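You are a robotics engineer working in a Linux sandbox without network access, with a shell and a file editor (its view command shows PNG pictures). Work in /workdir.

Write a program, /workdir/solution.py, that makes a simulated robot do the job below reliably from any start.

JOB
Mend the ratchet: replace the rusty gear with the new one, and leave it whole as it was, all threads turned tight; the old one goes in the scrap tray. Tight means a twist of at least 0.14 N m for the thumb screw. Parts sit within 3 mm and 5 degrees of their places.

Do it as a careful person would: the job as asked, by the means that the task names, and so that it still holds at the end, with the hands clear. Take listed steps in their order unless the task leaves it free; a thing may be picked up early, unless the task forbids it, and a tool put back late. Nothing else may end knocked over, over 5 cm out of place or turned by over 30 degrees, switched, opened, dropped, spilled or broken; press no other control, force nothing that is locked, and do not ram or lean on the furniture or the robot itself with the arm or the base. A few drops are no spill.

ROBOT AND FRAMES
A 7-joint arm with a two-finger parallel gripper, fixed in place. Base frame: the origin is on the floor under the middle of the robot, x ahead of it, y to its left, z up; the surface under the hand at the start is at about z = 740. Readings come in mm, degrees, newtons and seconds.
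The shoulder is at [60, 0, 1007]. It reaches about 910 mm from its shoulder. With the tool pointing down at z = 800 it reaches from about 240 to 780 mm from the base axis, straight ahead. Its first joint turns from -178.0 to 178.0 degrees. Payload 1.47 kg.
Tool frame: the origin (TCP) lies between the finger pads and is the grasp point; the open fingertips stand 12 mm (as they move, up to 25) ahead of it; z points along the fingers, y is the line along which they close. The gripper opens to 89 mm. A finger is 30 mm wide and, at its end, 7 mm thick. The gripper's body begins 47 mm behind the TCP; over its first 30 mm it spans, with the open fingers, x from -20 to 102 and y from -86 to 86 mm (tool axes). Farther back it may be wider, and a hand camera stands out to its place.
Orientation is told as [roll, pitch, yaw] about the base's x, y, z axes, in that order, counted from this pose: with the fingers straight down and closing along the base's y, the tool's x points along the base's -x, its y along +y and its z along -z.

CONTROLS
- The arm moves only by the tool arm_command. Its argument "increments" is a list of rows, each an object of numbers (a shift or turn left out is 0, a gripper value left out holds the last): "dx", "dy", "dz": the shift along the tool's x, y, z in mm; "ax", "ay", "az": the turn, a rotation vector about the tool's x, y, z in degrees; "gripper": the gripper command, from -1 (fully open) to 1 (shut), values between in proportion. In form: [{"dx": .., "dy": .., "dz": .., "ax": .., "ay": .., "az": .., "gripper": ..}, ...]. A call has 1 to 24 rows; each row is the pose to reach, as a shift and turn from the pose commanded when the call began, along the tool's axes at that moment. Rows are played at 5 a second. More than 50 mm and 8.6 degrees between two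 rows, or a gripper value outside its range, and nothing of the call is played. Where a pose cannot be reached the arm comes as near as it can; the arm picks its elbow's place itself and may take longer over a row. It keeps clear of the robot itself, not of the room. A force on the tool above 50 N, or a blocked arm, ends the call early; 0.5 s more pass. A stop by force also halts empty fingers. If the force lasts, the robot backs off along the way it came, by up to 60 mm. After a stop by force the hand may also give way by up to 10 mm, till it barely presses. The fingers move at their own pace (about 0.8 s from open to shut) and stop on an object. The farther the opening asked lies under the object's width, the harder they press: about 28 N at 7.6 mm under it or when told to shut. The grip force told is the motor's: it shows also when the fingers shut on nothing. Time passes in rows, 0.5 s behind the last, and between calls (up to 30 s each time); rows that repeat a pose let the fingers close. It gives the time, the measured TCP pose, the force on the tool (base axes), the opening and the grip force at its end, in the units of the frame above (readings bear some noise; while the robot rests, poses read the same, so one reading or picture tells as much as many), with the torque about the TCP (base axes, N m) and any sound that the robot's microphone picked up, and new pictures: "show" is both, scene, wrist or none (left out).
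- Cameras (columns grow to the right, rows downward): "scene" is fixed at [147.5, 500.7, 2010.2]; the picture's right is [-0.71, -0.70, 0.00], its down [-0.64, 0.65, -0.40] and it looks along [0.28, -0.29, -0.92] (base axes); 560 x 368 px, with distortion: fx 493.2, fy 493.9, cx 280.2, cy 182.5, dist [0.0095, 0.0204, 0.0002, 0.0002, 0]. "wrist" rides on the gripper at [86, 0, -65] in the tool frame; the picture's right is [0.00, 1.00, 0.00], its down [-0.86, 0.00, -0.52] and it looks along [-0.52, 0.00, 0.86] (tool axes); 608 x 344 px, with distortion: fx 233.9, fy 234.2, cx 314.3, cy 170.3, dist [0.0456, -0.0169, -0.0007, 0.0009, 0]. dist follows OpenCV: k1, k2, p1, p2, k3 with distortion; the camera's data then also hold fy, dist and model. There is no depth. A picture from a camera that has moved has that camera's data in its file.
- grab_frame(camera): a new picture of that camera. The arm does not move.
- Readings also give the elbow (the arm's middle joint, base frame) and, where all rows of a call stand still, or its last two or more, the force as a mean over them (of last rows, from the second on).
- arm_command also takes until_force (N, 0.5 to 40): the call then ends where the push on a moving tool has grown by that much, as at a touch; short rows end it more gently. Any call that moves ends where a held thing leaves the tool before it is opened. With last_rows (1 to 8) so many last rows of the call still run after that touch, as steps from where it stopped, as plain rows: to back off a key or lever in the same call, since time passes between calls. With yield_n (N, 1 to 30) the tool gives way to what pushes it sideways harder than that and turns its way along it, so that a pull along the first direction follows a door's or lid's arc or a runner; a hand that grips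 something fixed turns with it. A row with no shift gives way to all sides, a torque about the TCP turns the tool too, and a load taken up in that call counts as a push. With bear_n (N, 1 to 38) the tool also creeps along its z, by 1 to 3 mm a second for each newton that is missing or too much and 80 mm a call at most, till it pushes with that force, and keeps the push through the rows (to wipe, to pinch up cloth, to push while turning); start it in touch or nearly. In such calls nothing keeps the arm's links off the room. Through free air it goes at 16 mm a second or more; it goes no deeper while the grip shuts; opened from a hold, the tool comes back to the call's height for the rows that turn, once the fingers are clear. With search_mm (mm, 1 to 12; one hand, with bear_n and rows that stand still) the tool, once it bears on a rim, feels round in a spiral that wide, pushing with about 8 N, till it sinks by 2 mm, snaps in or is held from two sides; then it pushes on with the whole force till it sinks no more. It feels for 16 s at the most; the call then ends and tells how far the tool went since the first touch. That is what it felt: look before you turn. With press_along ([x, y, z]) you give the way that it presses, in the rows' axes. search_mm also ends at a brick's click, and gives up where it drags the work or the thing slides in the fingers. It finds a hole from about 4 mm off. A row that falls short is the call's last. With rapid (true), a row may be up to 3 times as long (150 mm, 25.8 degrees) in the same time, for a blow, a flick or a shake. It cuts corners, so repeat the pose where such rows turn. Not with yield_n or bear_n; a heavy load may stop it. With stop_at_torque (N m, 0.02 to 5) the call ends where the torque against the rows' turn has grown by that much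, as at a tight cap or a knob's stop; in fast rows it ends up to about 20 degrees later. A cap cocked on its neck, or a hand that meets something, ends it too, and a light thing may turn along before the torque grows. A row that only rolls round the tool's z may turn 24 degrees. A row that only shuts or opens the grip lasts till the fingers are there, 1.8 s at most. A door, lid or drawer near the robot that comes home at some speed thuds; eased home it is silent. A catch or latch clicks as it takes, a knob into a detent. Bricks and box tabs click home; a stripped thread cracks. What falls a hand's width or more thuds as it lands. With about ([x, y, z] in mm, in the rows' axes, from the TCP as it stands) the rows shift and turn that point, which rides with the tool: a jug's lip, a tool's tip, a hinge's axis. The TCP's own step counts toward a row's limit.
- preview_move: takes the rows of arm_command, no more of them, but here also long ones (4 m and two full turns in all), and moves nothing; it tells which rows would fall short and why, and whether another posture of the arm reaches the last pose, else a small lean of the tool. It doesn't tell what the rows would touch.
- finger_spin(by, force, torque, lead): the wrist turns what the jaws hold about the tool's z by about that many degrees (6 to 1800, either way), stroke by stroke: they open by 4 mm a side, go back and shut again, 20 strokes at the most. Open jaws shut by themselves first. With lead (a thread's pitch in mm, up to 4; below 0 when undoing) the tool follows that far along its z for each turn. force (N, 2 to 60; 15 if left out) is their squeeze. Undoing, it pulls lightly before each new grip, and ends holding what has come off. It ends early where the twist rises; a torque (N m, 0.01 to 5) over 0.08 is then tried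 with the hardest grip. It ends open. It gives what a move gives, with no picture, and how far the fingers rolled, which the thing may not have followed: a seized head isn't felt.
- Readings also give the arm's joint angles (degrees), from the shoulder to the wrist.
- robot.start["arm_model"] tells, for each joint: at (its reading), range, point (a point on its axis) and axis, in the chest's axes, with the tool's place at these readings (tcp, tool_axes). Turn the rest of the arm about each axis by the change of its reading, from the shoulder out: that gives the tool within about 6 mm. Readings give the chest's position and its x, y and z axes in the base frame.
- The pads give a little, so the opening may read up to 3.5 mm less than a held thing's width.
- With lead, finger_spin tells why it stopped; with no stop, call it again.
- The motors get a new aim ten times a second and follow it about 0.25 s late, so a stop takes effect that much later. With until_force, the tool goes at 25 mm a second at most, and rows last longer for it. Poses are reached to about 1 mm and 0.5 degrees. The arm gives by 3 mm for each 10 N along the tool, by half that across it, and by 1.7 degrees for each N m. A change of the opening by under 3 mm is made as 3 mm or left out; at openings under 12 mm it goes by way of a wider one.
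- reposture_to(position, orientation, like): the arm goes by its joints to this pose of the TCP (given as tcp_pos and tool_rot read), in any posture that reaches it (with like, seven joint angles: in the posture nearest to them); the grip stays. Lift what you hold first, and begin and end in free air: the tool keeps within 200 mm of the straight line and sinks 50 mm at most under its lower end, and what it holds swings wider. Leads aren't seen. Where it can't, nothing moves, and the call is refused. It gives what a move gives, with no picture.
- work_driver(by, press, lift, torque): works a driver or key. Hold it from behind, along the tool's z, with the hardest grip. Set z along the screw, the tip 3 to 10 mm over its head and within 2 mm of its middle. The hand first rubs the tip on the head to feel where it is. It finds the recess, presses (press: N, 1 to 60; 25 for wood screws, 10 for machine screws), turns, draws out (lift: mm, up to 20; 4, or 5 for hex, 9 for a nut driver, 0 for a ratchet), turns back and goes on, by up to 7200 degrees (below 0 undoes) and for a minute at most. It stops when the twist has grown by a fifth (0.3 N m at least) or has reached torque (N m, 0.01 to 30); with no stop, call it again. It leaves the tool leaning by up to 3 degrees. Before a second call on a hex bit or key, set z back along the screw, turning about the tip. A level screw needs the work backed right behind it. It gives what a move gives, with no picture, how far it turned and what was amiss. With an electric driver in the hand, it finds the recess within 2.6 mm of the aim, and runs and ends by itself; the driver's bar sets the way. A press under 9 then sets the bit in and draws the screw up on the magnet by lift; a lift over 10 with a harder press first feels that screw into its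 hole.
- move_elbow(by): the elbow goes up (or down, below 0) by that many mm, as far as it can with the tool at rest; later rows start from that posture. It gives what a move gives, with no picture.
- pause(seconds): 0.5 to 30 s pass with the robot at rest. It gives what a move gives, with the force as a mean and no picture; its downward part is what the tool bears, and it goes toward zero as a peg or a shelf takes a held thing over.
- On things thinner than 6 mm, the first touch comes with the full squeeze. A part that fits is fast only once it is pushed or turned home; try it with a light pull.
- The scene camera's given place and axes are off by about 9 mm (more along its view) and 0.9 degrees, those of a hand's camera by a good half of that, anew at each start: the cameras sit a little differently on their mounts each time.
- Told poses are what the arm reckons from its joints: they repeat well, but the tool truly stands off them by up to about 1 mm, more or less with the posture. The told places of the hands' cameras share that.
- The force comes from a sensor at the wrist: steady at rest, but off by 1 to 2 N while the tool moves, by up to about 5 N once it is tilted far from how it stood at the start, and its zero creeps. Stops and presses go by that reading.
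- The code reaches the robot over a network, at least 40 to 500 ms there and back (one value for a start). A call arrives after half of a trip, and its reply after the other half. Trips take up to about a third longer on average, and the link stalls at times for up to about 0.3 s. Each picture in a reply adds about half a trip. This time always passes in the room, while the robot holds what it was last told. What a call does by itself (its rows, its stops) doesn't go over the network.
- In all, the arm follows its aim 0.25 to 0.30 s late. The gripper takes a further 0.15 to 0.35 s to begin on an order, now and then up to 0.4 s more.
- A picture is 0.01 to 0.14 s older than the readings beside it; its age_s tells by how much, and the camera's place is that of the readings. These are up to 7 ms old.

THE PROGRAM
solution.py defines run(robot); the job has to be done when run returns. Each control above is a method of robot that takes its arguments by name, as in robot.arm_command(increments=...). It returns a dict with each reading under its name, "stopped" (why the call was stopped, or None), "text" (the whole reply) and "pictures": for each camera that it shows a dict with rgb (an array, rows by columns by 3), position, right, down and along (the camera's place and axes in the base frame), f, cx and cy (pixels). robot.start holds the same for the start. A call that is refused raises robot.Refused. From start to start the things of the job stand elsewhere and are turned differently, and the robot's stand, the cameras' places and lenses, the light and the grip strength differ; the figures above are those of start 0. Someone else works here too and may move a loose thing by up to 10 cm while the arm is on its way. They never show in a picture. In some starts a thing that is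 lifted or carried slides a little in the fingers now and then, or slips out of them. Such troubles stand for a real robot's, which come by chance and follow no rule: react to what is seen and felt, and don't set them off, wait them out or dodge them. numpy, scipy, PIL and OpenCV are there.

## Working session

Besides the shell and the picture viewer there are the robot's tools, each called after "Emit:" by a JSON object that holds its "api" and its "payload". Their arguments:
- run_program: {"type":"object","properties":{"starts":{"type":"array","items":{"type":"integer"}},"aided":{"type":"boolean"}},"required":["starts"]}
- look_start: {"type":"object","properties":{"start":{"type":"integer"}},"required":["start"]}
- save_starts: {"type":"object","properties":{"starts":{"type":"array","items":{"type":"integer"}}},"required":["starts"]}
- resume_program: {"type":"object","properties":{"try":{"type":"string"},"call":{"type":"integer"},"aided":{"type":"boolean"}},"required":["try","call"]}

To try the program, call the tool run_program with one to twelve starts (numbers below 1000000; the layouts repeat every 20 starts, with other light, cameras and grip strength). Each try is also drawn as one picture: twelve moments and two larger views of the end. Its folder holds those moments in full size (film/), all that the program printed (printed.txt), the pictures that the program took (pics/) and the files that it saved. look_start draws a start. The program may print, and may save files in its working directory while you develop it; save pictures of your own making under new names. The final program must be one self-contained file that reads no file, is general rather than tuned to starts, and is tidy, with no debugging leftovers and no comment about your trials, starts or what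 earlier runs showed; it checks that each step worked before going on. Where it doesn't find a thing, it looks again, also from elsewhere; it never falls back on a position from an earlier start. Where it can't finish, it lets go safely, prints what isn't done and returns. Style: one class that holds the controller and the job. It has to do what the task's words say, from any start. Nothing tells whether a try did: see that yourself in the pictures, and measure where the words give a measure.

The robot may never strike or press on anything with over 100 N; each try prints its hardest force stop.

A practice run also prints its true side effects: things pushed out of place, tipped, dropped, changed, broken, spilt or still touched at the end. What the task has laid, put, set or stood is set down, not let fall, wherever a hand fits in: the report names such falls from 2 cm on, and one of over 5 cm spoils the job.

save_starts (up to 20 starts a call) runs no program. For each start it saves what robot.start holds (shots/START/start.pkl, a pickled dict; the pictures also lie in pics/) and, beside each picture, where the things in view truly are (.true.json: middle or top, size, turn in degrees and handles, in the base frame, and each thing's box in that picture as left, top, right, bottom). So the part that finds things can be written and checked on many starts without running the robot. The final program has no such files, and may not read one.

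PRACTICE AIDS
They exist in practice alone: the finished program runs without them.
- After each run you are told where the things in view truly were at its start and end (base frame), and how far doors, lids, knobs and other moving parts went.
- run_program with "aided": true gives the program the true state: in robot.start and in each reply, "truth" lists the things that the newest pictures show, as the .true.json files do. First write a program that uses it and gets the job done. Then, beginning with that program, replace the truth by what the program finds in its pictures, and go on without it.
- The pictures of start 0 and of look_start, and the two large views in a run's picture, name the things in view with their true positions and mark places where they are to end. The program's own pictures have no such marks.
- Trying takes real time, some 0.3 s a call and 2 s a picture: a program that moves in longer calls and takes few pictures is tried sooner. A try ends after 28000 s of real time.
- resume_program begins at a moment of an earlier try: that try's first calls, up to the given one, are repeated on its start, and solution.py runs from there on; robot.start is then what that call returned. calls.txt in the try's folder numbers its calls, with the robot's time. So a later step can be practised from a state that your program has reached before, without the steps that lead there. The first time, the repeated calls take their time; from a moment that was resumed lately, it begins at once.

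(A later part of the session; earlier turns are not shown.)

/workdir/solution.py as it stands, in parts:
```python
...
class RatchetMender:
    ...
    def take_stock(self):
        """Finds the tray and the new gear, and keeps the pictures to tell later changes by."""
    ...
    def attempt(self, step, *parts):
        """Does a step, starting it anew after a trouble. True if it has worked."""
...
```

```bash
cd /workdir && sed -n 1,330p p3_job.py
```

```text
    def survey(self):
        self.find_ratchet()
        self.measure()
        for screw in self.screws:
            note_upright(screw, self.seat_of(screw), SCREW_SEAT)
        note_upright(self.cover, self.ratchet, BODY_TOP)
        note_upright(self.old_gear, self.ratchet, POCKET_FLOOR)

    def seat_of(self, screw):
        return np.r_[placed(self.ratchet, (screw.seat, 0)), 0]

    def see_body(self):
        """Measures the open ratchet anew, as it has some play in its cradle."""
        view = self.look_at(self.ratchet, 115, self.along(), back=15)
        pose, share = fit_pose([view], BODY_EDGES, self.bench, self.ratchet)
        self.say('body', pose, share)
        if share > 0.7:
            self.ratchet = pose

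    # ------------------------------------------------------------ finding loose things

    def lookouts(self, places=LOOKOUTS):
        """Pictures from high up that between them cover the bench round the ratchet."""
        for place in places:
            yield self.look_at(placed(self.ratchet, place), 300, self.along())

    def take_stock(self):
        """Finds the tray and the new gear, and keeps the pictures to tell later changes by."""
        self.first_views = list(self.lookouts())
        self.locate_leaflet(self.first_views)
        self.locate_tray(self.first_views)
        for view in chain(self.first_views, self.lookouts(FAR_LOOKOUTS)):
            found = search(view, GEAR_SKETCH, self.bench, placed(self.ratchet, (40, -70)), 450, 2.5,
                           np.arange(0, 90, 20), 45)
            self.say('stock', [(round(s, 2), within(self.ratchet, p[:2]).round()) for s, p in found[:3]])
            if any(score > 0.55 and self.spot(self.new_gear, pose, 0) for score, pose in found[:2]):
                return
        raise RuntimeError("the new gear can't be found")

    def locate_leaflet(self, views):
        """Notes the line along which the white leaflet stands behind the ratchet, if one shows."""
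        grid = plan_grid(self.ratchet, (-120, 60), (300, 220), 4)
        masks = [sample(white_areas(view, 9) & view.free, project(view, at_height(grid, self.bench)),
                        cv2.INTER_NEAREST) for view in views]
        white = max(masks, key=np.sum)
        columns = np.flatnonzero(white.sum(0) > 5)
        if len(columns) >= 20:
            x, y = within(self.ratchet, grid[white.argmax(0)[columns], columns]).T
            gap, turn = least_squares(lambda line: line[0] + np.radians(line[1]) * x - y,
                                      (np.median(y), 0), loss="cauchy", f_scale=3).x
            self.leaflet = np.r_[placed(self.ratchet, (0, gap)), self.ratchet[2] + turn]
            self.say('leaflet', gap, turn)

    def tray_in(self, view, centre, half, least):
        score, pose = search(view, TRAY_SKETCH, self.bench, centre, half, 4, np.arange(0, 180, 10), 90)[0]
        self.say('tray', score, pose)
        self.tr('scrap tray')
        return pose if score > least else None

    def locate_tray(self, views=()):
        for view in chain(views, self.lookouts(LOOKOUTS + FAR_LOOKOUTS)):
            tray = self.tray_in(view, placed(self.ratchet, (-100, -60)), 360, 0.45)
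            if tray is not None:
                self.tray = tray
                return
        raise RuntimeError("the scrap tray can't be found")

    def bare_place(self):
        """A place on the robot's side of the holder where nothing lies on the bench."""
        view = self.look_at(placed(self.ratchet, (330, -200)), 260, self.along())

        def clutter(place):
            frame = np.r_[place, self.ratchet[2]]
            image, seen = plan_view(view, frame, (-70, -55), (85, 55), 3, self.bench)
            if seen.mean() < 0.8:
                return np.inf
            colours = shades(image)[seen]
            self.say('clutter', np.percentile(np.linalg.norm(colours - np.median(colours, 0), axis=1), 99))
            return max(12, np.percentile(np.linalg.norm(colours - np.median(colours, 0), axis=1), 99))

        return min(placed(self.ratchet, PARKING), key=clutter)

    def spot(self, part, pose, foot):
        """Looks closely for an upright part near a pose, and notes it. True if it is there."""
        view, level = self.look_at(pose, 115, self.along(), back=15), self.bench + foot
        self.hide_twin(view, part)
        fitted, share = fit_pose([view], part.edges, level, pose)
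        self.say('spot', part.name, fitted, share)
        if share < 0.68:
            ground, turns = GROUNDS.get(foot, BENCH), np.arange(0, part.period, 10)
            score, pose = match(view, part.sketch, level, pose, 70, 2, turns, ground)
            _, pose = match(view, part.sketch, level, pose, 6, 1, pose[2] + np.arange(-6, 7, 3), ground)
            fitted, share = fit_pose([view], part.edges, level, pose)
            self.say('  or', score, fitted, share)
            self.tr(part)
            if score < 0.45 or share < part.share:
                part.astray = True
                return False
        note_upright(part, fitted, foot)
        self.tr(part)
        return True

    def study(self, part, place):
        """Looks from three sides for a part that may lie any way; gives the best fit."""
        frame = np.r_[place[:2], self.ratchet[2]]
        views = [self.look_at(placed(frame, shift), 130, self.along(quarter))
                 for quarter, shift in ((1, (20, 0)), (1, (-60, -100)), (3, (-20, 0)))]
        for view in views:
            self.hide_twin(view, part)
        fits = [fit_free_pose(views, part.sketch, *pose)
                for pose in likely_poses(views, part, self.over(place, 0))[:16]]
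        fits = [(share * self.has_room(part, foot, axes), foot, axes) for share, foot, axes in fits]
        return max(fits, key=lambda fit: fit[0])

    def hide_twin(self, view, part):
        """Marks the part's look-alike in a picture, so that one isn't taken for the other."""
        for twin in self.parts:
            if twin is not part and twin.stances is part.stances and not twin.astray:
                points = corners(twin.sketch) * (1.2, 1.2, 1) @ rotation(twin.lean).T
                hide(view, self.over(twin.pose, twin.foot) + points)

    def has_room(self, part, foot, axes):
        """Whether a part could lie so, without being sunk in the bench or in something on it."""
        points = foot + corners(part.sketch) @ axes.T
        middle = foot + axes[:, 2] * part.length / 2
        return points[:, 2].min() > self.bench - 4 and middle[2] > self.ground(middle) + 4

    def leads(self, part):
        """Places to look for a part: where it was last, then where the bench has changed."""
        yield part.pose[:2]
        places = changes(self.first_views, self.lookouts(), self.ratchet, self.bench + 12)
        others = np.array([other.pose[:2] for other in self.parts if other is not part])
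        places.sort(key=lambda place: np.linalg.norm(place - part.pose[:2])
                    + 100 * (np.linalg.norm(others - place, axis=1).min() < 35))
        self.say('leads', within(self.ratchet, part.pose[:2]), [within(self.ratchet, p).round() for p in places])
        yield from places[:14]
        yield self.ratchet[:2]

    def seek(self, part):
        """Finds a part that is astray, and notes how it lies."""
        fits = []
        for place in self.leads(part):
            fits.append(self.study(part, place))
            self.say('study', within(self.ratchet, place), fits[-1][0], fits[-1][1], np.degrees(np.arccos(fits[-1][2][2, 2])))
            if fits[-1][0] > 0.64:
                break
        share, foot, axes = max(fits, key=lambda fit: fit[0])
        self.tr(part)
        if share < 0.48:
            raise RuntimeError(f"{part.name} can't be found")
        tilt = np.degrees(np.arccos(np.clip(axes[2, 2], -1, 1)))
        part.astray, part.lean = False, leaning(tilt * (tilt > 5), bearing(axes[:, 2]))
        part.pose = np.r_[foot[:2], bearing(rotation(part.lean).T @ axes[:, 0])]
        part.foot = foot[2] - self.bench

    def find(self, part):
        """Brings what is known of a part up to date."""
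        if part.astray or not (part.lean.any() or self.spot(part, part.pose, part.foot)):
            self.seek(part)

    def locate(self, part):
        """Finds a part, and stands it up if it has toppled."""
        for _ in range(4):
            self.find(part)
            if np.linalg.norm(part.lean) < 40 or not part.sides:
                return
            self.stand_up(part)
        raise RuntimeError(f"{part.name} doesn't stay upright")

    def stands_at(self, part, place, foot):
        upright = not part.astray and not part.lean.any()
        return upright and np.linalg.norm(part.pose[:2] - place[:2]) < 4 and abs(part.foot - foot) < 9

    def seen_at(self, part, place, foot):
        """Looks whether a part that was just set down stands where it should."""
        return self.spot(part, part.pose, foot) and self.stands_at(part, place, foot)

    def ground(self, points, parts=()):
        """The level of what is under some points: the bench, the fixtures or one of these parts."""
        things = [(self.ratchet, RATCHET_BLOCKS), (self.holder, HOLDER_BLOCKS),
                  (self.tray, TRAY_BLOCKS), (self.leaflet, LEAFLET_BLOCKS)]
        things += [(part.pose, [(shape, part.foot + top) for shape, _, top, *_ in part.sketch])
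                   for part in parts]
        return self.bench + np.max([top * inside(placed(pose, shape), points, 1.5)
                                    for pose, blocks in things if pose is not None
                                    for shape, top in blocks], 0)

    def shortfall(self, part, place, axes, width, opening):
        """How much higher than a pose the tool has to be to keep off all things but the part."""
        points = place + hand_points(width, opening) @ axes.T
        ground = self.ground(points, [other for other in self.parts if other is not part])
        return max((ground + 1 - points[:, 2]).max(), 0)

    # ------------------------------------------------------------ handling a part

    def fit_in_hand(self, view, part, guesses, spread=(3, 1.5, 3, 0.5, 4, 2)):
        """The part's foot and tilt in the hand's axes as a picture shows them, and how surely."""
        if part.held_edges is None:
            return guesses[0], 1.0
        hand = self.axes @ HAND

        def scene(x):
            return [(seen_from(view, self.tcp + hand @ x[:3], hand @ rotation(x[3:])), part.held_edges)]

        fits = [fit_edges(scene, guess, spread, (6, 4, 3, 2) if any(spread) else ()) for guess in guesses]
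        pose, (share,) = max(fits, key=lambda fit: fit[1])
        self.say('in hand', part.name, spread, pose, share)
        self.tr(part)
        return pose, share

    def reckon_hold(self, part):
        """The part's foot and tilt in the hand's axes, going by where both stand."""
        hand = self.axes @ HAND
        turn = self.yaw + 180 + wrap(part.pose[2] - self.yaw - 180, part.period)
        tilt = Rotation.from_matrix(hand.T @ rotation(part.lean) @ rotation((0, 0, turn)))
        return np.r_[(self.over(part.pose, part.foot) - self.tcp) @ hand, tilt.as_rotvec(degrees=True)]

    def grip_pose(self, part, yaw, back=0):
        """The tool's place and axes for gripping a part along its axis, or `back` mm short of that."""
        axes = tool_axes(yaw, part.lean)
        return self.over(part.pose, part.foot) - (part.hold + back) * axes[:, 2], axes

    def reach_for(self, part, yaw):
        """Puts the open fingers round a part, and makes sure that it is between them."""
        (above, _), (place, axes) = self.grip_pose(part, yaw, 36), self.grip_pose(part, yaw)
        self.travel(above, max(above[2] - self.bench, 115), yaw, part.width + 17)
        self.move(above, axes)
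        if self.settle(place, until_force=6):
            self.move(self.aim - axes[:, 2])
        self.held = self.reckon_hold(part)
        guesses = [self.held + (0, 0, z, 0, 0, 0) for z in (0, 3)]
        self.seen, share = self.fit_in_hand(self.look(), part, guesses)
        if share < 0.5 or max(map(np.linalg.norm, ((self.seen - self.held)[:2], self.tcp - place))) > 4:
            part.astray = True
            raise RuntimeError(f"{part.name} isn't as it was seen")

    def fetch(self, part):
        """Grips a part along its axis, from a side where the hand has room."""
        behind = within(self.ratchet, part.pose[:2])[1] > 40
        yaw = self.along() - 45 * behind  # keeps the hand off the leaflet
        yaw += wrap(part.pose[2] + 180 - yaw, part.period)
        yaws = yaw + np.array([0, 90, -90, 180] + [45, -45, 135] * (part.period != 90))
        self.say('room', [round(self.shortfall(part, *self.grip_pose(part, y), part.width, part.width + 17), 1) for y in yaws])
        self.reach_for(part, min(yaws, key=lambda yaw: max(
            2, self.shortfall(part, *self.grip_pose(part, yaw), part.width, part.width + 17))))
        self.grip(0)
        self.part, self.width = part, part.width
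        self.check_grip()
        self.held[1] = self.seen[1] = 0
        self.seen, share = self.fit_in_hand(self.look(), part, [self.seen])
        if share > 0.7 and abs(self.seen[4] - self.held[4]) > 5:
            self.held = self.seen.copy()

    def check_grip(self):
        if abs(self.opening - self.width) > 4:
            raise RuntimeError(f"{self.part.name} isn't in the fingers")

    def check_hold(self):
        """Looks whether the held part has slid down or tilted, and allows for it if so."""
        self.check_grip()
        if self.seen is None or self.part.held_edges is None:
            return
        view, part = self.look(), self.part
        _, before = self.fit_in_hand(view, part, [self.seen], (0,) * 6)
        for tilts, spread in (((0,), (0.4, 0.4, 5, 0.1, 0.3, 0.5)), ((0, -8, 8), (3, 1, 4, 0.3, 4, 2))):
            if before < 0.68:
                guesses = [self.seen + (-tilt * part.hold / 90, 0, -slide, 0, tilt, 0)
                           for slide in (0, 4, 8) for tilt in tilts]
                seen, share = self.fit_in_hand(view, part, guesses, spread)
                if share > max(before + 0.25, 0.6):
                    self.say('SLID', seen - self.seen)
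                    self.held, self.seen = self.held + seen - self.seen, seen
                    return

    def pose_for(self, place, height, yaw):
        """The tool's place and axes that bring the held part's foot to a point.

        The part is upright there, unless the tool has to lean outward to reach so far.
        """
        foot = self.over(place, height)
        hand = tool_axes(yaw) @ HAND @ rotation(self.held[3:]).T
        lean = np.degrees(max(overreach(foot - hand @ self.held[:3]), 0) / WRIST_UP)
        hand = rotation(np.r_[turned(bearing(foot - SHOULDER)) @ (0, -lean), 0]) @ hand
        return foot - hand @ self.held[:3], hand @ HAND

    @property
    def foot(self):
        """The held part's foot: its place on the bench and its height."""
        return self.tcp + self.axes @ HAND @ self.held[:3] - (0, 0, self.bench)

    def draw_up(self, by):
        """Draws the held part straight up, and doesn't force it."""
        self.check_grip()
        stopped = self.move(self.aim + (0, 0, by), step=5, until_force=12)
        self.check_grip()
        if stopped:
            raise RuntimeError(f"{self.part.name} doesn't come free")

    def lift(self):
        """Lifts the held part till it clears everything."""
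        self.draw_up(min(25, CLEAR - self.foot[2]))
        self.move(*self.pose_for(self.foot, CLEAR, self.yaw), step=15)
        self.check_grip()

    def carry(self, place, yaw, height):
        """Lifts the held part, takes it to a place and there down to a height."""
        self.lift()
        for level in (CLEAR, height):
            stopped = self.move(*self.pose_for(place, level, yaw), step=25, rest=1)
            self.check_hold()
            if stopped:
                raise RuntimeError(f"{self.part.name} met something on the way")

    def lower(self, place, yaw, height, force=4):
        """Lowers the held part gently toward a height till it touches; gives its foot's height then."""
        self.move(*self.pose_for(place, height - 6, yaw), step=2, until_force=force)
        self.check_grip()
        self.say('lowered', self.foot, height)
        self.tr(self.part)
        return self.foot[2]

    def insert(self, place, yaw, rim_height, seat):
        """Puts the held part into a hole, feeling for it if it lands on the rim."""
        self.carry(place, yaw, rim_height + 8)
        for reach in (2, 4, 5):
            self.settle(*self.pose_for(place, rim_height + 3, yaw), until_force=4)
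            if self.lower(place, yaw, seat) > rim_height - 2:
                self.play([(self.aim, self.aim_axes)] * 3, bear_n=8, search_mm=reach,
                          press_along=list(-self.aim_axes[2]))
```

```bash
cd /workdir && sed -n 330,670p p3_job.py; cat dev.py; cat b.sh
```

```text
                          press_along=list(-self.aim_axes[2]))
                self.say('searched', self.foot)
                self.tr(self.part)
            elif self.foot[2] > seat + 2.5:
                self.lower(place, yaw, seat, force=6)
            self.check_grip()
            if seat - 4.5 < self.foot[2] < rim_height - 3:
                return
            self.draw_up(12 + max(rim_height - self.foot[2], 0))
            self.check_hold()
        raise RuntimeError(f"{self.part.name} doesn't go in")

    def release(self, foot, astray=False):
        """Lets go of the part where it stands, and draws the hand straight back."""
        part, self.part = self.part, None
        note_upright(part, np.r_[self.foot[:2], self.yaw + 180 + self.held[5]], foot, astray)
        self.grip(self.opening + 17)
        self.move(self.aim - 35 * self.aim_axes[:, 2])

    def free_hand(self):
        """After a trouble: puts back what the hand still holds, and leaves it open and clear."""
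        part = self.part
        self.read(self.robot.pause(seconds=2))
        if part is not None and self.opening > 4:
            with suppress(RuntimeError):
                self.draw_up(2)
                if self.seen is not None:
                    self.insert(part.pose, self.yaw, part.foot + 20, part.foot)
            self.move(self.aim - (0, 0, max(self.foot[2], 0) + 6), step=3, until_force=3)
            self.release(part.foot, astray=True)
        elif part is not None:
            self.part, part.astray, part.pose = None, True, np.r_[self.foot[:2], 0]
        if self.height < 115:
            self.grip(max(self.opening, 38))
            self.rise(115, until_force=15)

    # ------------------------------------------------------------ standing up a toppled part

    def side_grips(self, part):
        """Ways to grip a toppled part from above: square to its axis, or just so as to move it.

        Each is the gripped point, the yaw, the width there, the span to clear, and whether it is square.
        """
        axis, foot = rotation(part.lean)[:, 2], self.over(part.pose, part.foot)
        for (height, width), turn in product(part.sides, range(0, 360, 20 if axis[2] < -0.98 else 180)):
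            yield foot + height * axis, bearing(-axis) + turn, width, part.breadth, True
        points, middle = corners(part.sketch) @ rotation(part.lean).T, axis * part.length / 2
        for yaw in self.ratchet[2] + np.arange(0, 360, 22.5):
            across = tool_axes(yaw)[:, 1]
            low, high = np.sort((points - middle) @ across)[[0, -1]]
            yield foot + middle + across * (low + high) / 2, yaw, part.width, high - low, False

    def best_side_grip(self, part):
        """The deepest grip that the hand has room for, and that rights the part with the least lean."""
        grips = []
        for (point, yaw, width, span, square), lean, aside in product(
                self.side_grips(part), (0, 14, 25, -20), (0, -8, 8, -14, 14)):
            axes = tool_axes(yaw, leaning(lean, yaw + 180))
            place = point - axes @ (aside, 0, tip_reach(width) - 10)
            place[2] += self.shortfall(part, place, axes, width, span + 12)
            off, _, ahead = (point - place) @ axes
            forward, _, up = rotation(part.lean)[:, 2] @ axes @ HAND
            depth, tilt = tip_reach(width) - ahead, bearing((up, forward))
            rights = square and depth > 2 and 0 < tilt < MOST_LEAN + part.slack
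            cost = (0.3 * (10 - depth) ** 2 + off ** 2 / 16 + abs(lean) / 10
                    + 60 * (depth < 1 or abs(off) > 15)
                    + (0.6 * (tilt - part.slack) if rights else 60 + 15 * (not square))
                    + part.slack * np.linalg.norm(point[:2] - part.pose[:2]) / 50
                    + 5 * max(overreach(self.over(place, 125), axes), 0))
            grips.append(SimpleNamespace(cost=cost, place=place, axes=axes, yaw=yaw, width=width, span=span,
                                         rights=rights, tilt=tilt if square else 90))
        return min(grips, key=lambda grip: grip.cost)

    def stand_up(self, part):
        """Picks up a toppled part and stands it up, or else lays it where it is easier to grip."""
        spare, grip = self.bare_place(), self.best_side_grip(part)
        self.say('side grip', grip.cost, grip.place, yaw_and_lean(grip.axes), grip.width, grip.span, grip.tilt, grip.rights)
        part.astray = True
        self.travel(grip.place, 125, grip.yaw, grip.span + 12)
        self.move(self.over(grip.place, 125), grip.axes)
        self.move(grip.place + (0, 0, 12), step=5, until_force=4)
        if self.settle(grip.place, step=3, until_force=4):
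            self.move(self.aim + (0, 0, 1))
        x, _, z = (self.over(part.pose, part.foot) - self.tcp) @ self.axes @ HAND
        self.held, self.seen = np.array([x, 0, z, 0, grip.tilt, 0]), None
        self.say('side hold', self.held)
        self.tr(part)
        self.grip(0)
        self.part, self.width = part, np.clip(self.opening, 9, grip.span)
        standing = grip.rights and abs(self.opening - grip.width) < 4 and self.tcp[2] < grip.place[2] + 5
        self.peek(part)
        self.draw_up(125 - self.height)
        if standing and not part.slack:
            try:
                hole = placed(self.holder, (part.hole, 0))
                self.insert(hole, self.turn_to_lean(hole), HOLDER_TOP, HOLDER_TOP - THREAD)
                return self.release(HOLDER_TOP - THREAD)
            except RuntimeError as trouble:
                self.check_grip()
                print(f"Trouble: {trouble}.")
                standing = False
        self.lay_down(spare, min(grip.tilt, MOST_LEAN) if standing else MOST_LEAN * (abs(grip.tilt) > 135))

    def turn_to_lean(self, place):
        """Takes the held part over a place; gives a yaw at which the tool can lean as needed there."""
        for turn in (-45, -15, -75):
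            self.travel(place, 125, self.ratchet[2] + turn + 180 * (self.held[4] < 0))
            self.check_grip()
            if self.in_reach(*(self.pose_for(place, height, self.yaw) for height in (CLEAR, 0))):
                return self.yaw
        raise RuntimeError(f"the arm can't lean far enough to stand up {self.part.name}")

    def lay_down(self, place, lean):
        """Sets a part that is gripped from the side on the bench, with the tool leaning."""
        lowest = (corners(self.part.sketch) @ rotation((0, self.held[4] - lean, 0))[2]).min()
        self.held = np.r_[self.held[:3] + lowest * rotation((0, lean, 0))[:, 2], 0, lean, 0]
        yaw = self.turn_to_lean(place)
        self.carry(place, yaw, 30)
        self.lower(place, yaw, 0)
        self.release(0, astray=True)

    # ------------------------------------------------------------ the steps of the job

    def spin(self, screw, by, force=15, **options):
        """Turns a thumb screw down (or up, below 0) for a while; gives why it stopped."""
        if self.part is None:
            self.settle(self.over(screw.pose, SCREW_SEAT + screw.hold + 2), tool_axes(self.yaw))
        reply = self.read(self.robot.finger_spin(by=by, force=force, lead=PITCH * np.sign(by), **options))
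        screw.foot = np.clip(screw.foot - PITCH * reply["fingers rolled"] / 360, SCREW_SEAT, THREAD_START)
        return reply["stopped"] or ""

    def comes_out(self):
        """Pulls lightly at the gripped thumb screw. True if it follows."""
        return not self.move(self.aim + (0, 0, 7), step=1, until_force=4)

    def unscrew(self, screw):
        """Undoes a thumb screw and holds it. The last turn is made with a light pull."""
        self.reach_for(screw, self.along())
        bias = self.seen - self.held
        for _ in range(4):
            left = 360 * (THREAD_START - screw.foot) / PITCH - 220
            if left > 90 and abs(self.opening - screw.width) > 4:
                self.spin(screw, -min(left, 1800))
        for _ in range(8):
            self.grip(screw.width + 12)
            self.settle(self.over(screw.pose, THREAD_START + screw.hold), tool_axes(self.along() - 30))
            self.grip(0)
            self.move(self.aim + (0, 0, 1.5), tool_axes(self.along() + 140))
            if self.comes_out():
                break
        else:
            raise RuntimeError(f"{screw.name} doesn't come out")
        self.part, self.width, screw.foot = screw, screw.width, THREAD_START
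        self.check_grip()
        guesses = [np.array([0, 0, -screw.hold - z, 0, 0, 0]) for z in (0, 3, 6)]
        self.seen, _ = self.fit_in_hand(self.look(), screw, guesses, (1.5, 1.5, 3, 0.5, 1, 0.1))
        self.held = self.seen - bias * (1, 1, 0, 0, 1, 0)

    def in_its_hole(self, screw):
        return self.stands_at(screw, self.seat_of(screw), THREAD_START)

    def take_out(self, screw):
        """Undoes a thumb screw and stands it in the holder."""
        hole, foot = placed(self.holder, (screw.hole, 0)), HOLDER_TOP - THREAD
        if not self.in_its_hole(screw):
            self.locate(screw)
        if self.stands_at(screw, hole, foot):
            return
        if self.in_its_hole(screw):
            self.unscrew(screw)
        else:
            self.fetch(screw)
        self.insert(hole, self.along(), HOLDER_TOP, foot)
        self.release(foot)
        if not self.seen_at(screw, hole, foot):
            raise RuntimeError(f"{screw.name} doesn't stand in the holder")

    def take_cover_off(self):
        place = self.bare_place()
        self.locate(self.cover)
        self.fetch(self.cover)
        self.carry(place, self.along(), 30)
        if self.lower(place, self.along(), 0) > 8:
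            raise RuntimeError("something lies where the cover was to go")
        self.release(0)

    def scrap_old_gear(self):
        gear = self.old_gear
        self.locate_tray()
        if not self.stands_at(gear, self.ratchet, POCKET_FLOOR):
            if self.scrapped():
                return
            self.locate(gear)
        self.fetch(gear)
        for _ in range(3):
            place = self.tray[:2] * (1 - np.clip(overreach(self.over(self.tray, CLEAR)), 0, 15) / 780)
            self.carry(place, self.along(), 40)
            view = self.look()
            hide(view, self.over(self.foot, self.foot[2] - 10) + 1.2 * corners(gear.sketch))
            tray = self.tray_in(view, self.tray, 180, 0.4)
            if tray is None or np.linalg.norm(tray[:2] - self.tray[:2]) < 20:
                break
            self.tray = tray
        if self.lower(place, self.along(), TRAY_FLOOR) > TRAY_FLOOR + 18:
            raise RuntimeError("the rusty gear doesn't reach the tray's floor")
        self.release(TRAY_FLOOR)
        self.locate_tray()
        if not self.scrapped():
            raise RuntimeError("the rusty gear isn't in the tray")

    def scrapped(self):
        """Looks whether the rusty gear stands or lies on the tray's floor."""
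        gear = self.old_gear
        self.find(gear)
        middle = np.r_[gear.pose[:2], gear.foot] + rotation(gear.lean)[:, 2] * WHEEL_TOP
        return (np.abs(within(self.tray, middle[:2])) < (56, 41)).all() and middle[2] < TRAY_FLOOR + 26

    def fit_new_gear(self):
        gear = self.new_gear
        self.see_body()
        self.locate(gear)
        self.fetch(gear)
        self.insert(self.ratchet, self.along(), BODY_TOP, POCKET_FLOOR)
        self.release(POCKET_FLOOR)
        if not self.seen_at(gear, self.ratchet, POCKET_FLOOR):
            raise RuntimeError("the new gear doesn't sit in the ratchet")

    def fit_cover(self):
        cover = self.cover
        if cover.foot == 0 and not cover.astray:
            self.see_body()
        self.locate(cover)
        self.fetch(cover)
        self.carry(self.ratchet, self.along(), CLEAR - 2)
        for height in (GEAR_TOP, BODY_TOP + 3):
            self.settle(*self.pose_for(self.ratchet, height, self.along()), step=3, until_force=4)
        if self.lower(self.ratchet, self.along(), BODY_TOP) > BODY_TOP + 8:
            raise RuntimeError("the cover doesn't go on")
        self.release(BODY_TOP)
        if not self.cover_is_on():
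            raise RuntimeError("the cover's holes aren't over the threads")

    def cover_is_on(self):
        """Looks whether the cover lies on the ratchet with its holes over the threads."""
        holes = [(x, 0) for x in SCREW_PLACES]
        if not self.spot(self.cover, self.ratchet, BODY_TOP):
            return False
        gaps = placed(self.cover.pose, holes) - placed(self.ratchet, holes)
        self.say('cover off by', gaps.ravel())
        return np.linalg.norm(gaps, axis=1).max() < 1.6

    def start_screw(self, screw):
        """Puts a thumb screw in and gives it the first turns."""
        strayed = screw.astray
        self.locate(screw)
        if strayed and not self.cover_is_on() and not any(map(self.in_its_hole, self.screws)):
            self.fit_cover()
        if self.in_its_hole(screw):
            self.reach_for(screw, self.along())
        else:
            self.fetch(screw)
            place = (self.seat_of(screw)[:2] + placed(self.cover.pose, (screw.seat, 0))) / 2
            self.insert(place, self.along(), BODY_TOP + PLATE, THREAD_START)
        note_upright(screw, self.seat_of(screw), THREAD_START)
        self.spin(screw, 720, torque=TIGHT)
        self.part = None
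        self.inspect(screw)

    def inspect(self, screw):
        """Makes sure that a thumb screw is in its hole; gives how much higher it is than reckoned."""
        self.reach_for(screw, self.along())
        self.rise(115)
        return (self.seen - self.held)[2]

    def tighten(self, screw):
        """Turns a thumb screw down till the twist is reached, and checks its height.

        The wrist can feel the twist early, so strokes with the hardest grip follow. The fingers
        slip in these well before the thread could strip.
        """
        if not self.in_its_hole(screw):
            self.start_screw(screw)
        self.reach_for(screw, self.along())
        stops = (self.spin(screw, 1800, torque=TIGHT) for _ in range(6))
        tight = any("torque asked" in stop or "too hard" in stop for stop in stops)
        for _ in range(3):
            self.spin(screw, 720, force=60, torque=MOST_TWIST)
        screw.foot = SCREW_SEAT
        proud = self.inspect(screw)
        self.say('seated', self.seen - self.held)
        if proud > 1.5:
            screw.foot += proud
            self.take_out(screw)
        if proud > 1.5 or not tight:
            raise RuntimeError(f"{screw.name} doesn't come tight on the cover")

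    def attempt(self, step, *parts):
        """Does a step, starting it anew after a trouble. True if it has worked."""
        for _ in range(10):
            try:
                step(*parts)
                self.say('DONE', step.__name__)
                self.state()
                return True
            except self.troubles as trouble:
                print(f"Trouble: {trouble}.")
                self.say('TROUBLE', step.__name__, trouble)
                self.state()
                with suppress(*self.troubles):
                    self.free_hand()
        return False

    def mend(self):
        inner, outer = self.screws
        steps = [("finding the ratchet", self.survey),
                 ("finding the tray and the new gear", self.take_stock),
                 ("taking out the outer thumb screw", self.take_out, outer),
                 ("taking out the inner thumb screw", self.take_out, inner),
                 ("taking off the cover", self.take_cover_off),
                 ("putting the rusty gear in the scrap tray", self.scrap_old_gear),
                 ("fitting the new gear", self.fit_new_gear),
                 ("putting the cover on", self.fit_cover),
                 ("putting in the inner thumb screw", self.start_screw, inner),
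                 ("putting in the outer thumb screw", self.start_screw, outer),
                 ("tightening the outer thumb screw", self.tighten, outer),
                 ("tightening the inner thumb screw", self.tighten, inner)]
        del steps[:self.first]
        while steps and self.attempt(*steps[0][1:]):
            steps.pop(0)
        with suppress(*self.troubles):
            self.rise(200)
        if steps:
            print("Not done: " + "; ".join(step[0] for step in steps) + ".")
        else:
            print("The ratchet is mended.")

import pickle, time
np.set_printoptions(precision=2, suppress=True, linewidth=220)
LOG = open('log.txt', 'w')
class Spy:
    def __init__(s, robot):
        s.r = robot; s.start = robot.start; s.Refused = robot.Refused; s.n = 0; s.truth = {}
        if 'wrist' not in (s.start.get('pictures') or {}): s.start = dict(s.start, pictures=robot.grab_frame(camera='wrist')['pictures'])
    def __getattr__(s, name):
        f = getattr(s.r, name)
        def call(**k):
            t0 = time.time(); r = f(**k); s.n += 1
            if r.get('truth'):
                seen = {}
                for t in r['truth']:
                    if 'centre' in t: seen.setdefault(t['name'], []).append((t['centre'], t.get('yaw'), t.get('tilt')))
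                s.truth.update(seen)
            if 'tcp_pos' in r:
                a = {x: y for x, y in k.items() if x not in ('increments', 'position', 'orientation', 'like')}
                extra = [l for l in r['text'].split('\n') if not l.startswith(('time_s', 'tcp_pos', 'tool_rot', 'wrist_', 'gripper_', 'joint', 'elbow', 'chest', 'mean force'))]
                extra = [l.replace('the force on the tool changed by as much as was asked', 'TOUCH').replace("; the commanded pose now lies on the row's line, as far along as the tool got", '') for l in extra]
                print(f"    #{s.n} {name} {len(k.get('increments', []))} {a} t{r['time_s']} {r['tcp_pos']} {r['tool_rot']} F{r['wrist_force']} T{r['wrist_torque'][2]} w{r['gripper_width']}/{r['gripper_force']} j{r['joint angles'][2]},{r['joint angles'][6]} e{r['elbow'][2]:.0f} ({time.time()-t0:.0f}s)", *extra, file=LOG, flush=True)
            return r
        return call
class Dev(RatchetMender):
    shots = []
    first = 0
    saved = False
    drops = {}
    def free_hand(self):
        lost = self.part is not None and abs(self.opening - self.part.width) >= 4
        p = self.part
        if lost: self.look('lost'); self.tr(p)
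        super().free_hand()
        if lost: self.look('lost2'); self.tr(p)
    def say(self, *a):
        print(f"[{self.robot.n}]", *[round(x, 2) if isinstance(x, float) else x for x in a], file=LOG, flush=True)
    def tr(self, *names):
        for n in names:
            if not isinstance(n, str): n = {'the cover': 'cover plate', 'the rusty gear': 'rusty gear', 'the new gear': 'new gear'}.get(n.name, 'thumb screw')
            if self.robot.truth: self.say('   TRUTH', n, self.robot.truth.get(n))
    def picture(self, camera):
        if camera != 'wrist': return super().picture(camera)
        r = self.robot.grab_frame(camera="wrist"); d = dict(r['pictures']['wrist'])
        d.update(name=f"{self.robot.n} {self.label}", w=self.opening, mount=self.mount.copy(), bench=self.bench, truth=r.get('truth'), ratchet=self.ratchet, held=self.held)
        self.shots.append(d)
        return d
    def look(self, name=''):
        import sys
        self.label = name or ' '.join(sys._getframe(k).f_code.co_name for k in (1, 2))
        v = super().look(); self.shots[-1].update(tcp=self.tcp, axes=self.axes)
        return v
    def peek(self, p):
        self.look('peek'); self.tr(p)
    def state(self):
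        r = lambda v: np.round(v, 3).tolist() if isinstance(v, (np.ndarray, np.floating)) else v
        st = {k: r(getattr(self, k)) for k in ('mount', 'bench', 'ratchet', 'holder', 'tray', 'leaflet', 'held', 'seen')}
        st['parts'] = [(r(p.pose), r(p.foot), r(p.lean), bool(p.astray)) for p in self.parts]
        st['part'] = [i for i, p in enumerate(self.parts) if p is self.part]
        st['width'] = self.width
        if self.first_views and not self.saved:
            self.saved = True; pickle.dump(self.first_views, open('first.pkl', 'wb'))
        self.say('STATE', st)
    def load(self, run, call):
        lines = [l for l in open(f'/workdir/runs/{run}/log.txt') if l.startswith(f'[{call}] STATE')]
        self.restore(eval(lines[0].split('STATE')[1]))
        self.first_views = pickle.load(open(f'/workdir/runs/{run}/first.pkl', 'rb'))
    def carry(self, place, yaw, height):
        part = self.part
        plan = self.drops.get(part.name)
        if plan and self.seen is not None:
            how = plan.pop(0)
            if how is not None:
                self.lift()
                goal, axes = self.pose_for(place, CLEAR, self.yaw); start = self.aim.copy()
                n = min(int(np.linalg.norm(goal - start) / 25) + 1, 20); k = min(int(how * n), n + 2); rows = []
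                for i in range(1, n + 1):
                    sh = self.aim_axes.T @ ((goal - start) * i / n)
                    rows.append(dict(dx=float(sh[0]), dy=float(sh[1]), dz=float(sh[2]), gripper=1.0 if i < k - 2 else float(1 - 2 * (part.width + 5) / FULL_OPENING)))
                self.read(self.robot.arm_command(increments=rows + rows[-1:] * 3))
                self.grip(0); self.say('DROP', part.name, how)
                self.check_grip()
        super().carry(place, yaw, height)
    def restore(self, d):
        A = lambda v: np.array(v) if isinstance(v, list) else v
        for k, v in d.items():
            if k == 'parts':
                for p, (pose, foot, lean, astray) in zip(self.parts, v): p.pose, p.foot, p.lean, p.astray = A(pose), foot, A(lean), astray
            elif k == 'threaded':
                pass
            elif k == 'part': self.part = self.parts[v[0]] if v else None
            else: setattr(self, k, A(v))
def run(robot):
    m = Dev(Spy(robot))
    try:
        experiment(m)
    except Exception as e:
        import traceback; traceback.print_exc(file=LOG); print('FAILED', repr(e))
    finally:
        m.state(); pickle.dump(m.shots, open('shots.pkl', 'wb')); LOG.flush()
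cat p1_head.py p2_ctrl.py p3_job.py dev.py x.py > solution.py; python3 -c "import solution"; date
```

```bash
cd /workdir && ls runs/040_start132/pics | head -50; head -70 runs/040_start132/calls.txt | cut -c1-150
```

```text
000_scene.json
000_scene.png
000_wrist.json
000_wrist.png
005_wrist.json
005_wrist.png
009_wrist.json
009_wrist.png
014_wrist.json
014_wrist.png
019_wrist.json
019_wrist.png
022_wrist.json
022_wrist.png
025_wrist.json
025_wrist.png
028_wrist.json
028_wrist.png
035_wrist.json
035_wrist.png
038_wrist.json
038_wrist.png
041_wrist.json
041_wrist.png
043_wrist.json
043_wrist.png
046_wrist.json
046_wrist.png
049_wrist.json
049_wrist.png
051_wrist.json
051_wrist.png
053_wrist.json
053_wrist.png
056_wrist.json
056_wrist.png
060_wrist.json
060_wrist.png
062_wrist.json
062_wrist.png
064_wrist.json
064_wrist.png
068_wrist.json
068_wrist.png
071_wrist.json
071_wrist.png
073_wrist.json
073_wrist.png
078_wrist.json
078_wrist.png
1 12.3 s reposture_to
2 13.2 s arm_command
3 15.6 s arm_command
4 15.7 s grab_frame
5 17.9 s arm_command
6 19.0 s arm_command
7 19.2 s grab_frame
8 20.2 s arm_command
9 23.3 s arm_command
10 24.5 s arm_command
11 24.6 s grab_frame
12 25.7 s arm_command
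13 28.8 s arm_command
14 29.9 s arm_command
15 30.1 s grab_frame
16 31.3 s arm_command
17 33.6 s arm_command
18 33.8 s grab_frame
19 37.2 s arm_command
20 37.4 s grab_frame
21 38.4 s arm_command
22 41.7 s arm_command
23 41.9 s grab_frame
24 44.7 s arm_command
25 46.1 s arm_command
26 49.1 s arm_command
27 50.0 s arm_command
28 50.2 s grab_frame
29 52.0 s arm_command
30 54.5 s arm_command
31 54.7 s grab_frame
32 56.7 s arm_command
33 56.9 s grab_frame
34 59.9 s arm_command
35 60.1 s grab_frame
36 62.1 s arm_command
37 62.3 s grab_frame
38 68.2 s arm_command
39 68.4 s grab_frame
40 69.7 s arm_command
41 69.9 s grab_frame
42 71.8 s arm_command
43 72.0 s grab_frame
44 73.3 s arm_command
45 73.5 s grab_frame
46 76.5 s arm_command
47 78.4 s arm_command
48 78.6 s grab_frame
49 81.4 s arm_command
50 81.6 s grab_frame
51 82.8 s arm_command
52 83.0 s grab_frame
53 84.4 s arm_command
54 86.9 s arm_command
55 87.1 s grab_frame
56 90.7 s arm_command
57 91.0 s grab_frame
58 92.2 s arm_command
59 92.4 s grab_frame
60 93.7 s arm_command
61 98.4 s arm_command
62 99.8 s arm_command
63 99.9 s grab_frame
64 103.9 s arm_command
65 104.3 s grab_frame
66 108.8 s arm_command
67 109.0 s grab_frame
68 111.8 s pause
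69 112.8 s arm_command
70 113.9 s arm_command
```

View /workdir/runs/040_start132/film.png

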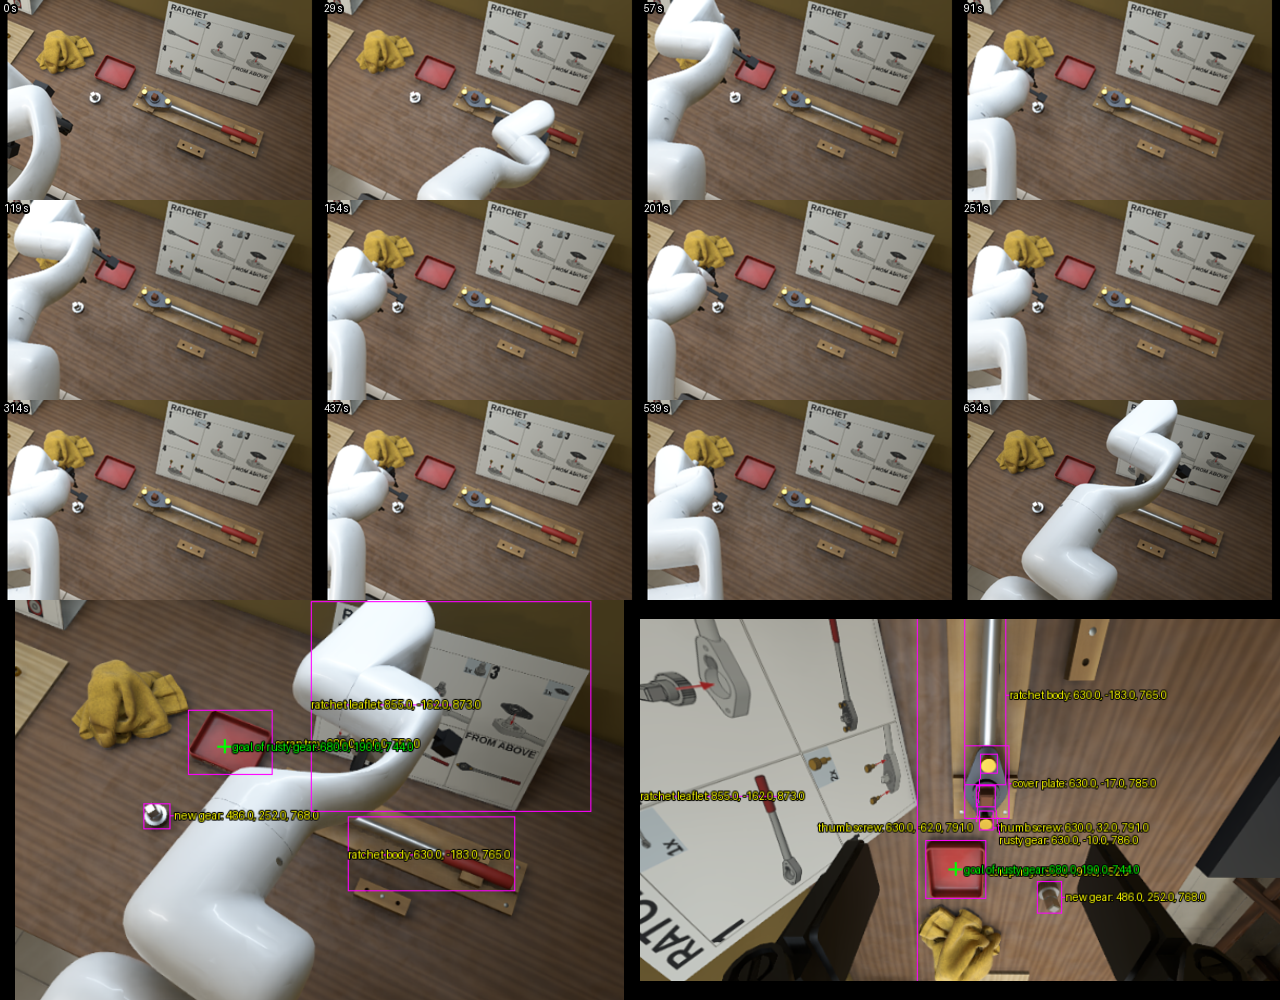

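```bash
cd /workdir && cat > k1.py <<'E'
import sys, cv2, numpy as np
run = sys.argv[1]; names = sys.argv[2:]
ims = []
for n in names:
    im = cv2.imread(f'runs/{run}/pics/{n}_wrist.png'); cv2.putText(im, n, (5, 20), 0, 0.7, (0, 255, 255), 2); ims.append(im)
while len(ims) % 3: ims.append(np.zeros_like(ims[0]))
cv2.imwrite('v/m.png', np.vstack([np.hstack(ims[i:i+3]) for i in range(0, len(ims), 3)]))
E
python3 k1.py 040_start132 038 041 049 051 053 056 060 062 064; cat runs/040_start132/pics/049_wrist.json
```

```text
{"position": [546.8, 138.4, 919.7], "right": [-1.0, -0.0061, 0.0008], "down": [-0.0049, 0.856, 0.5171], "along": [-0.0038, 0.5171, -0.856], "f": 233.9, "cx": 314.3, "cy": 170.3, "fy": 234.2, "dist": [0.0456, -0.0169, -0.0007, 0.0009, 0], "model": "radial", "age_s": 0.044}
```

View /workdir/v/m.png

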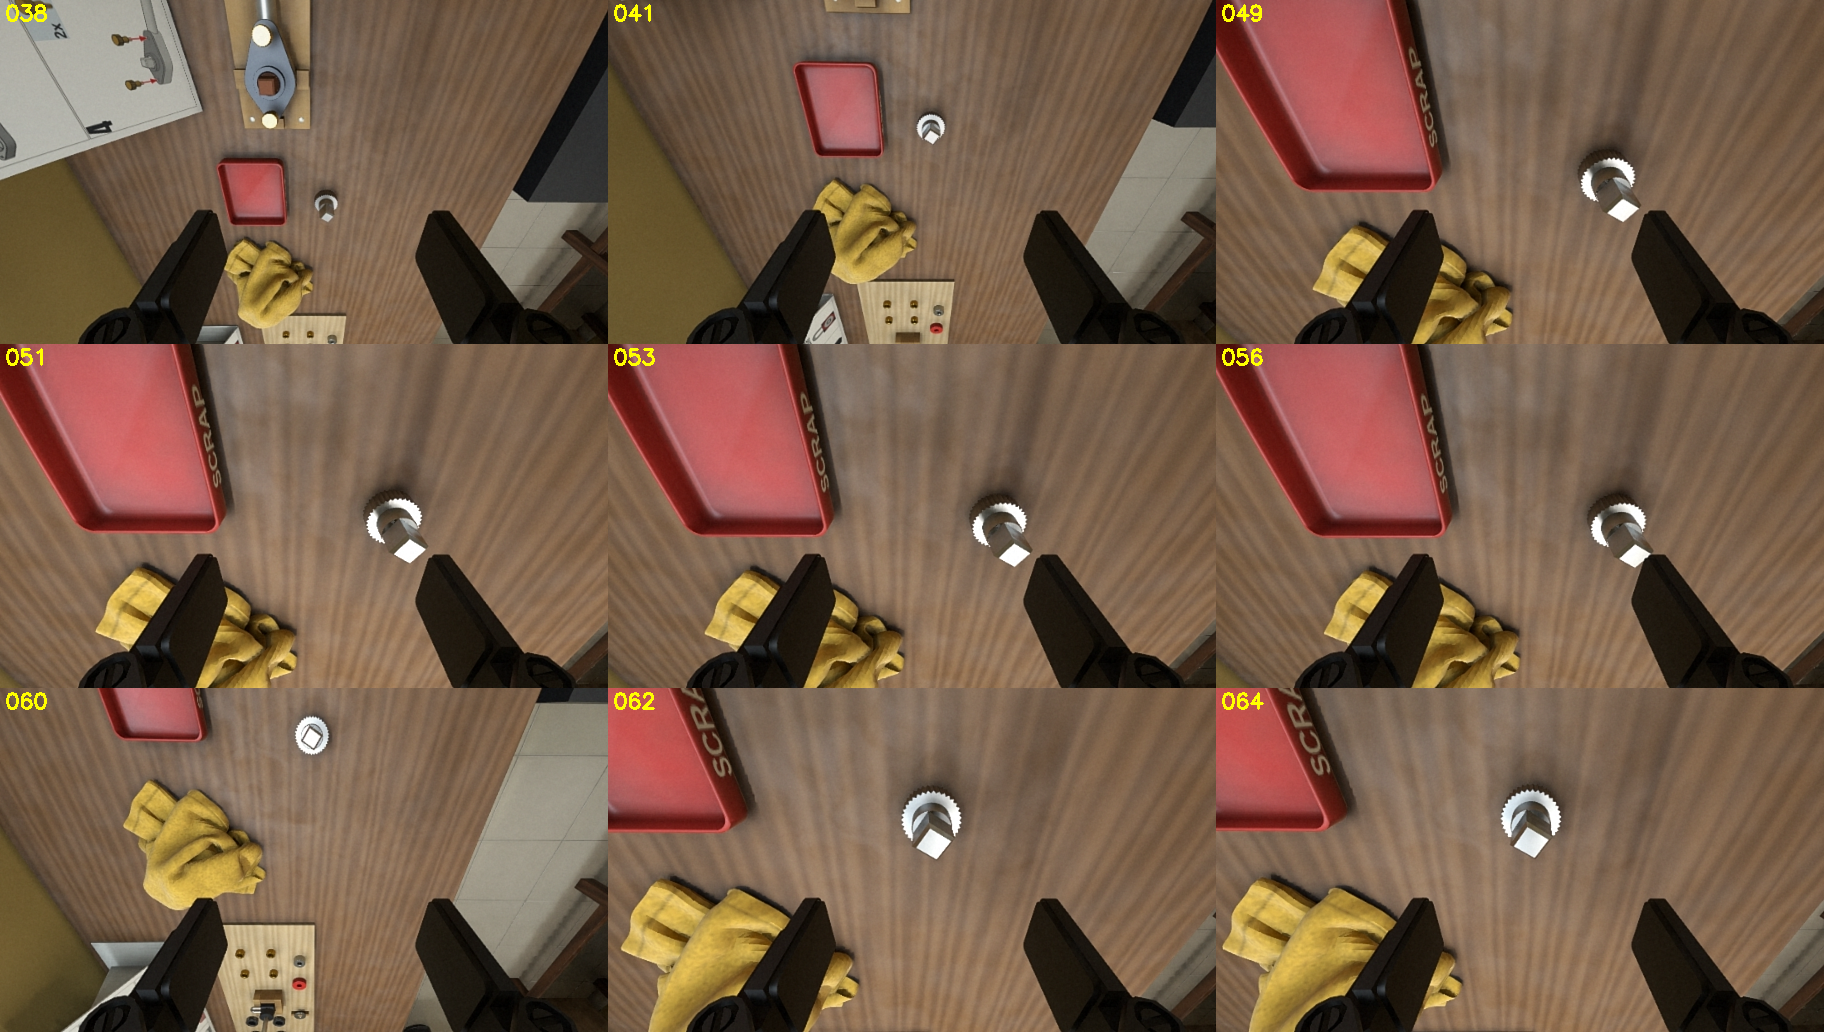

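```bash
cd /workdir && cp solution.py final_040.py && cat > x.py <<'E'
def experiment(m):
    m.attempt(m.survey)
    try: m.take_stock()
    except RuntimeError as e: print(e)
E
sh b.sh
```

```text
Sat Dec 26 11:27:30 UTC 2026
```

Emit:
{"api": "run_program", "payload": {"starts": [132], "aided": true}}

```text
start 132: the program ran to its end; ended at 67 s after 39 calls; force stops 0; side effects: none; picture: runs/041_start132/film.png
truly, at the start (base frame, mm): new gear middle [549.0, 211.0, 767.0], turned 146.0 degrees; cover plate middle [630.0, -17.0, 785.0], turned -90.0 degrees; thumb screw middle [630.0, 32.0, 791.0], turned -90.0 degrees; thumb screw middle [630.0, -62.0, 791.0], turned -90.0 degrees; rusty gear middle [630.0, -10.0, 786.0], turned -90.0 degrees; scrap tray top [680.0, 190.0, 744.0], turned -90.0 degrees
truly, at the end (base frame, mm): new gear middle [549.0, 211.0, 767.0], turned 146.0 degrees; cover plate middle [630.0, -17.0, 785.0], turned -90.0 degrees; thumb screw middle [630.0, 32.0, 791.0], turned -90.0 degrees; thumb screw middle [630.0, -62.0, 791.0], turned -90.0 degrees; rusty gear middle [630.0, -10.0, 786.0], turned -90.0 degrees; scrap tray top [680.0, 190.0, 744.0], turned -90.0 degrees; scrap tray middle [680.0, 190.0, 752.0], turned -90.0 degrees; yellow t-shirt middle [673.0, 430.0, 772.0], its own corners (two of the hem, then the upper outer ends) [[594.0, 425.0, 741.0], [666.0, 434.0, 741.0], [722.0, 331.0, 741.0], [618.0, 506.0, 741.0]], the middle of its top edge [756.0, 407.0, 745.0], 20% lying open; ratchet body middle [630.0, -183.0, 765.0], turned -90.0 degrees
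```

```bash
cd /workdir && grep -v '^    #' runs/041_start132/log.txt | grep -v STATE | cut -c1-220
```

```text
[4] find 0.69 0.88 [627.5 -16.5 270. ] [ 512.5 -209.5  270. ]
[23]   match 0.82 [ 512.5 -210.7  270. ]
[23]   match 0.89 [ 522.1 -207.1  270. ]
[23]   match 0.79 [ 518.5 -197.5  270. ]
[23]   match 0.55 [632.3  -3.3 270. ]
[23]   match 0.76 [636.06 -12.   268.  ]
[23]   match 0.71 [626.3 -16.5 270. ]
[23] measure [ 515.42 -204.22  270.08  629.37   -9.63  269.52   -2.24    5.25    3.09   -0.15   -0.14   -0.22] [ 514.83 -204.31  270.25  629.67   -9.3   270.29   -3.82    6.77    3.      0.32    0.33   -0.3 ] [1.   1.   
[28] measured [ 514.82 -204.31  270.26  629.67   -9.3   270.3    -3.86    6.47    3.6     0.34    0.34   -0.3 ] 739.3
[28] DONE survey
[37] leaflet 116.86 4.73
[37] tray 0.81 [678.65 188.89  90.  ]
[37]    TRUTH scrap tray [([680.0, 190.0, 752.0], -90.0, 0)]
[37] stock [(0.72, array([-219.,  -82.])), (0.65, array([-223.,  -83.])), (0.63, array([-219.,  -78.]))]
[39] spot the new gear [548.05 211.42  27.36] 0.56
[39]   or 0.81 [548.07 211.22  56.58] 0.85
[39]    TRUTH new gear [([549.0, 211.0, 767.0], 146.0, 0)]
[39]    TRUTH new gear [([549.0, 211.0, 767.0], 146.0, 0)]
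```

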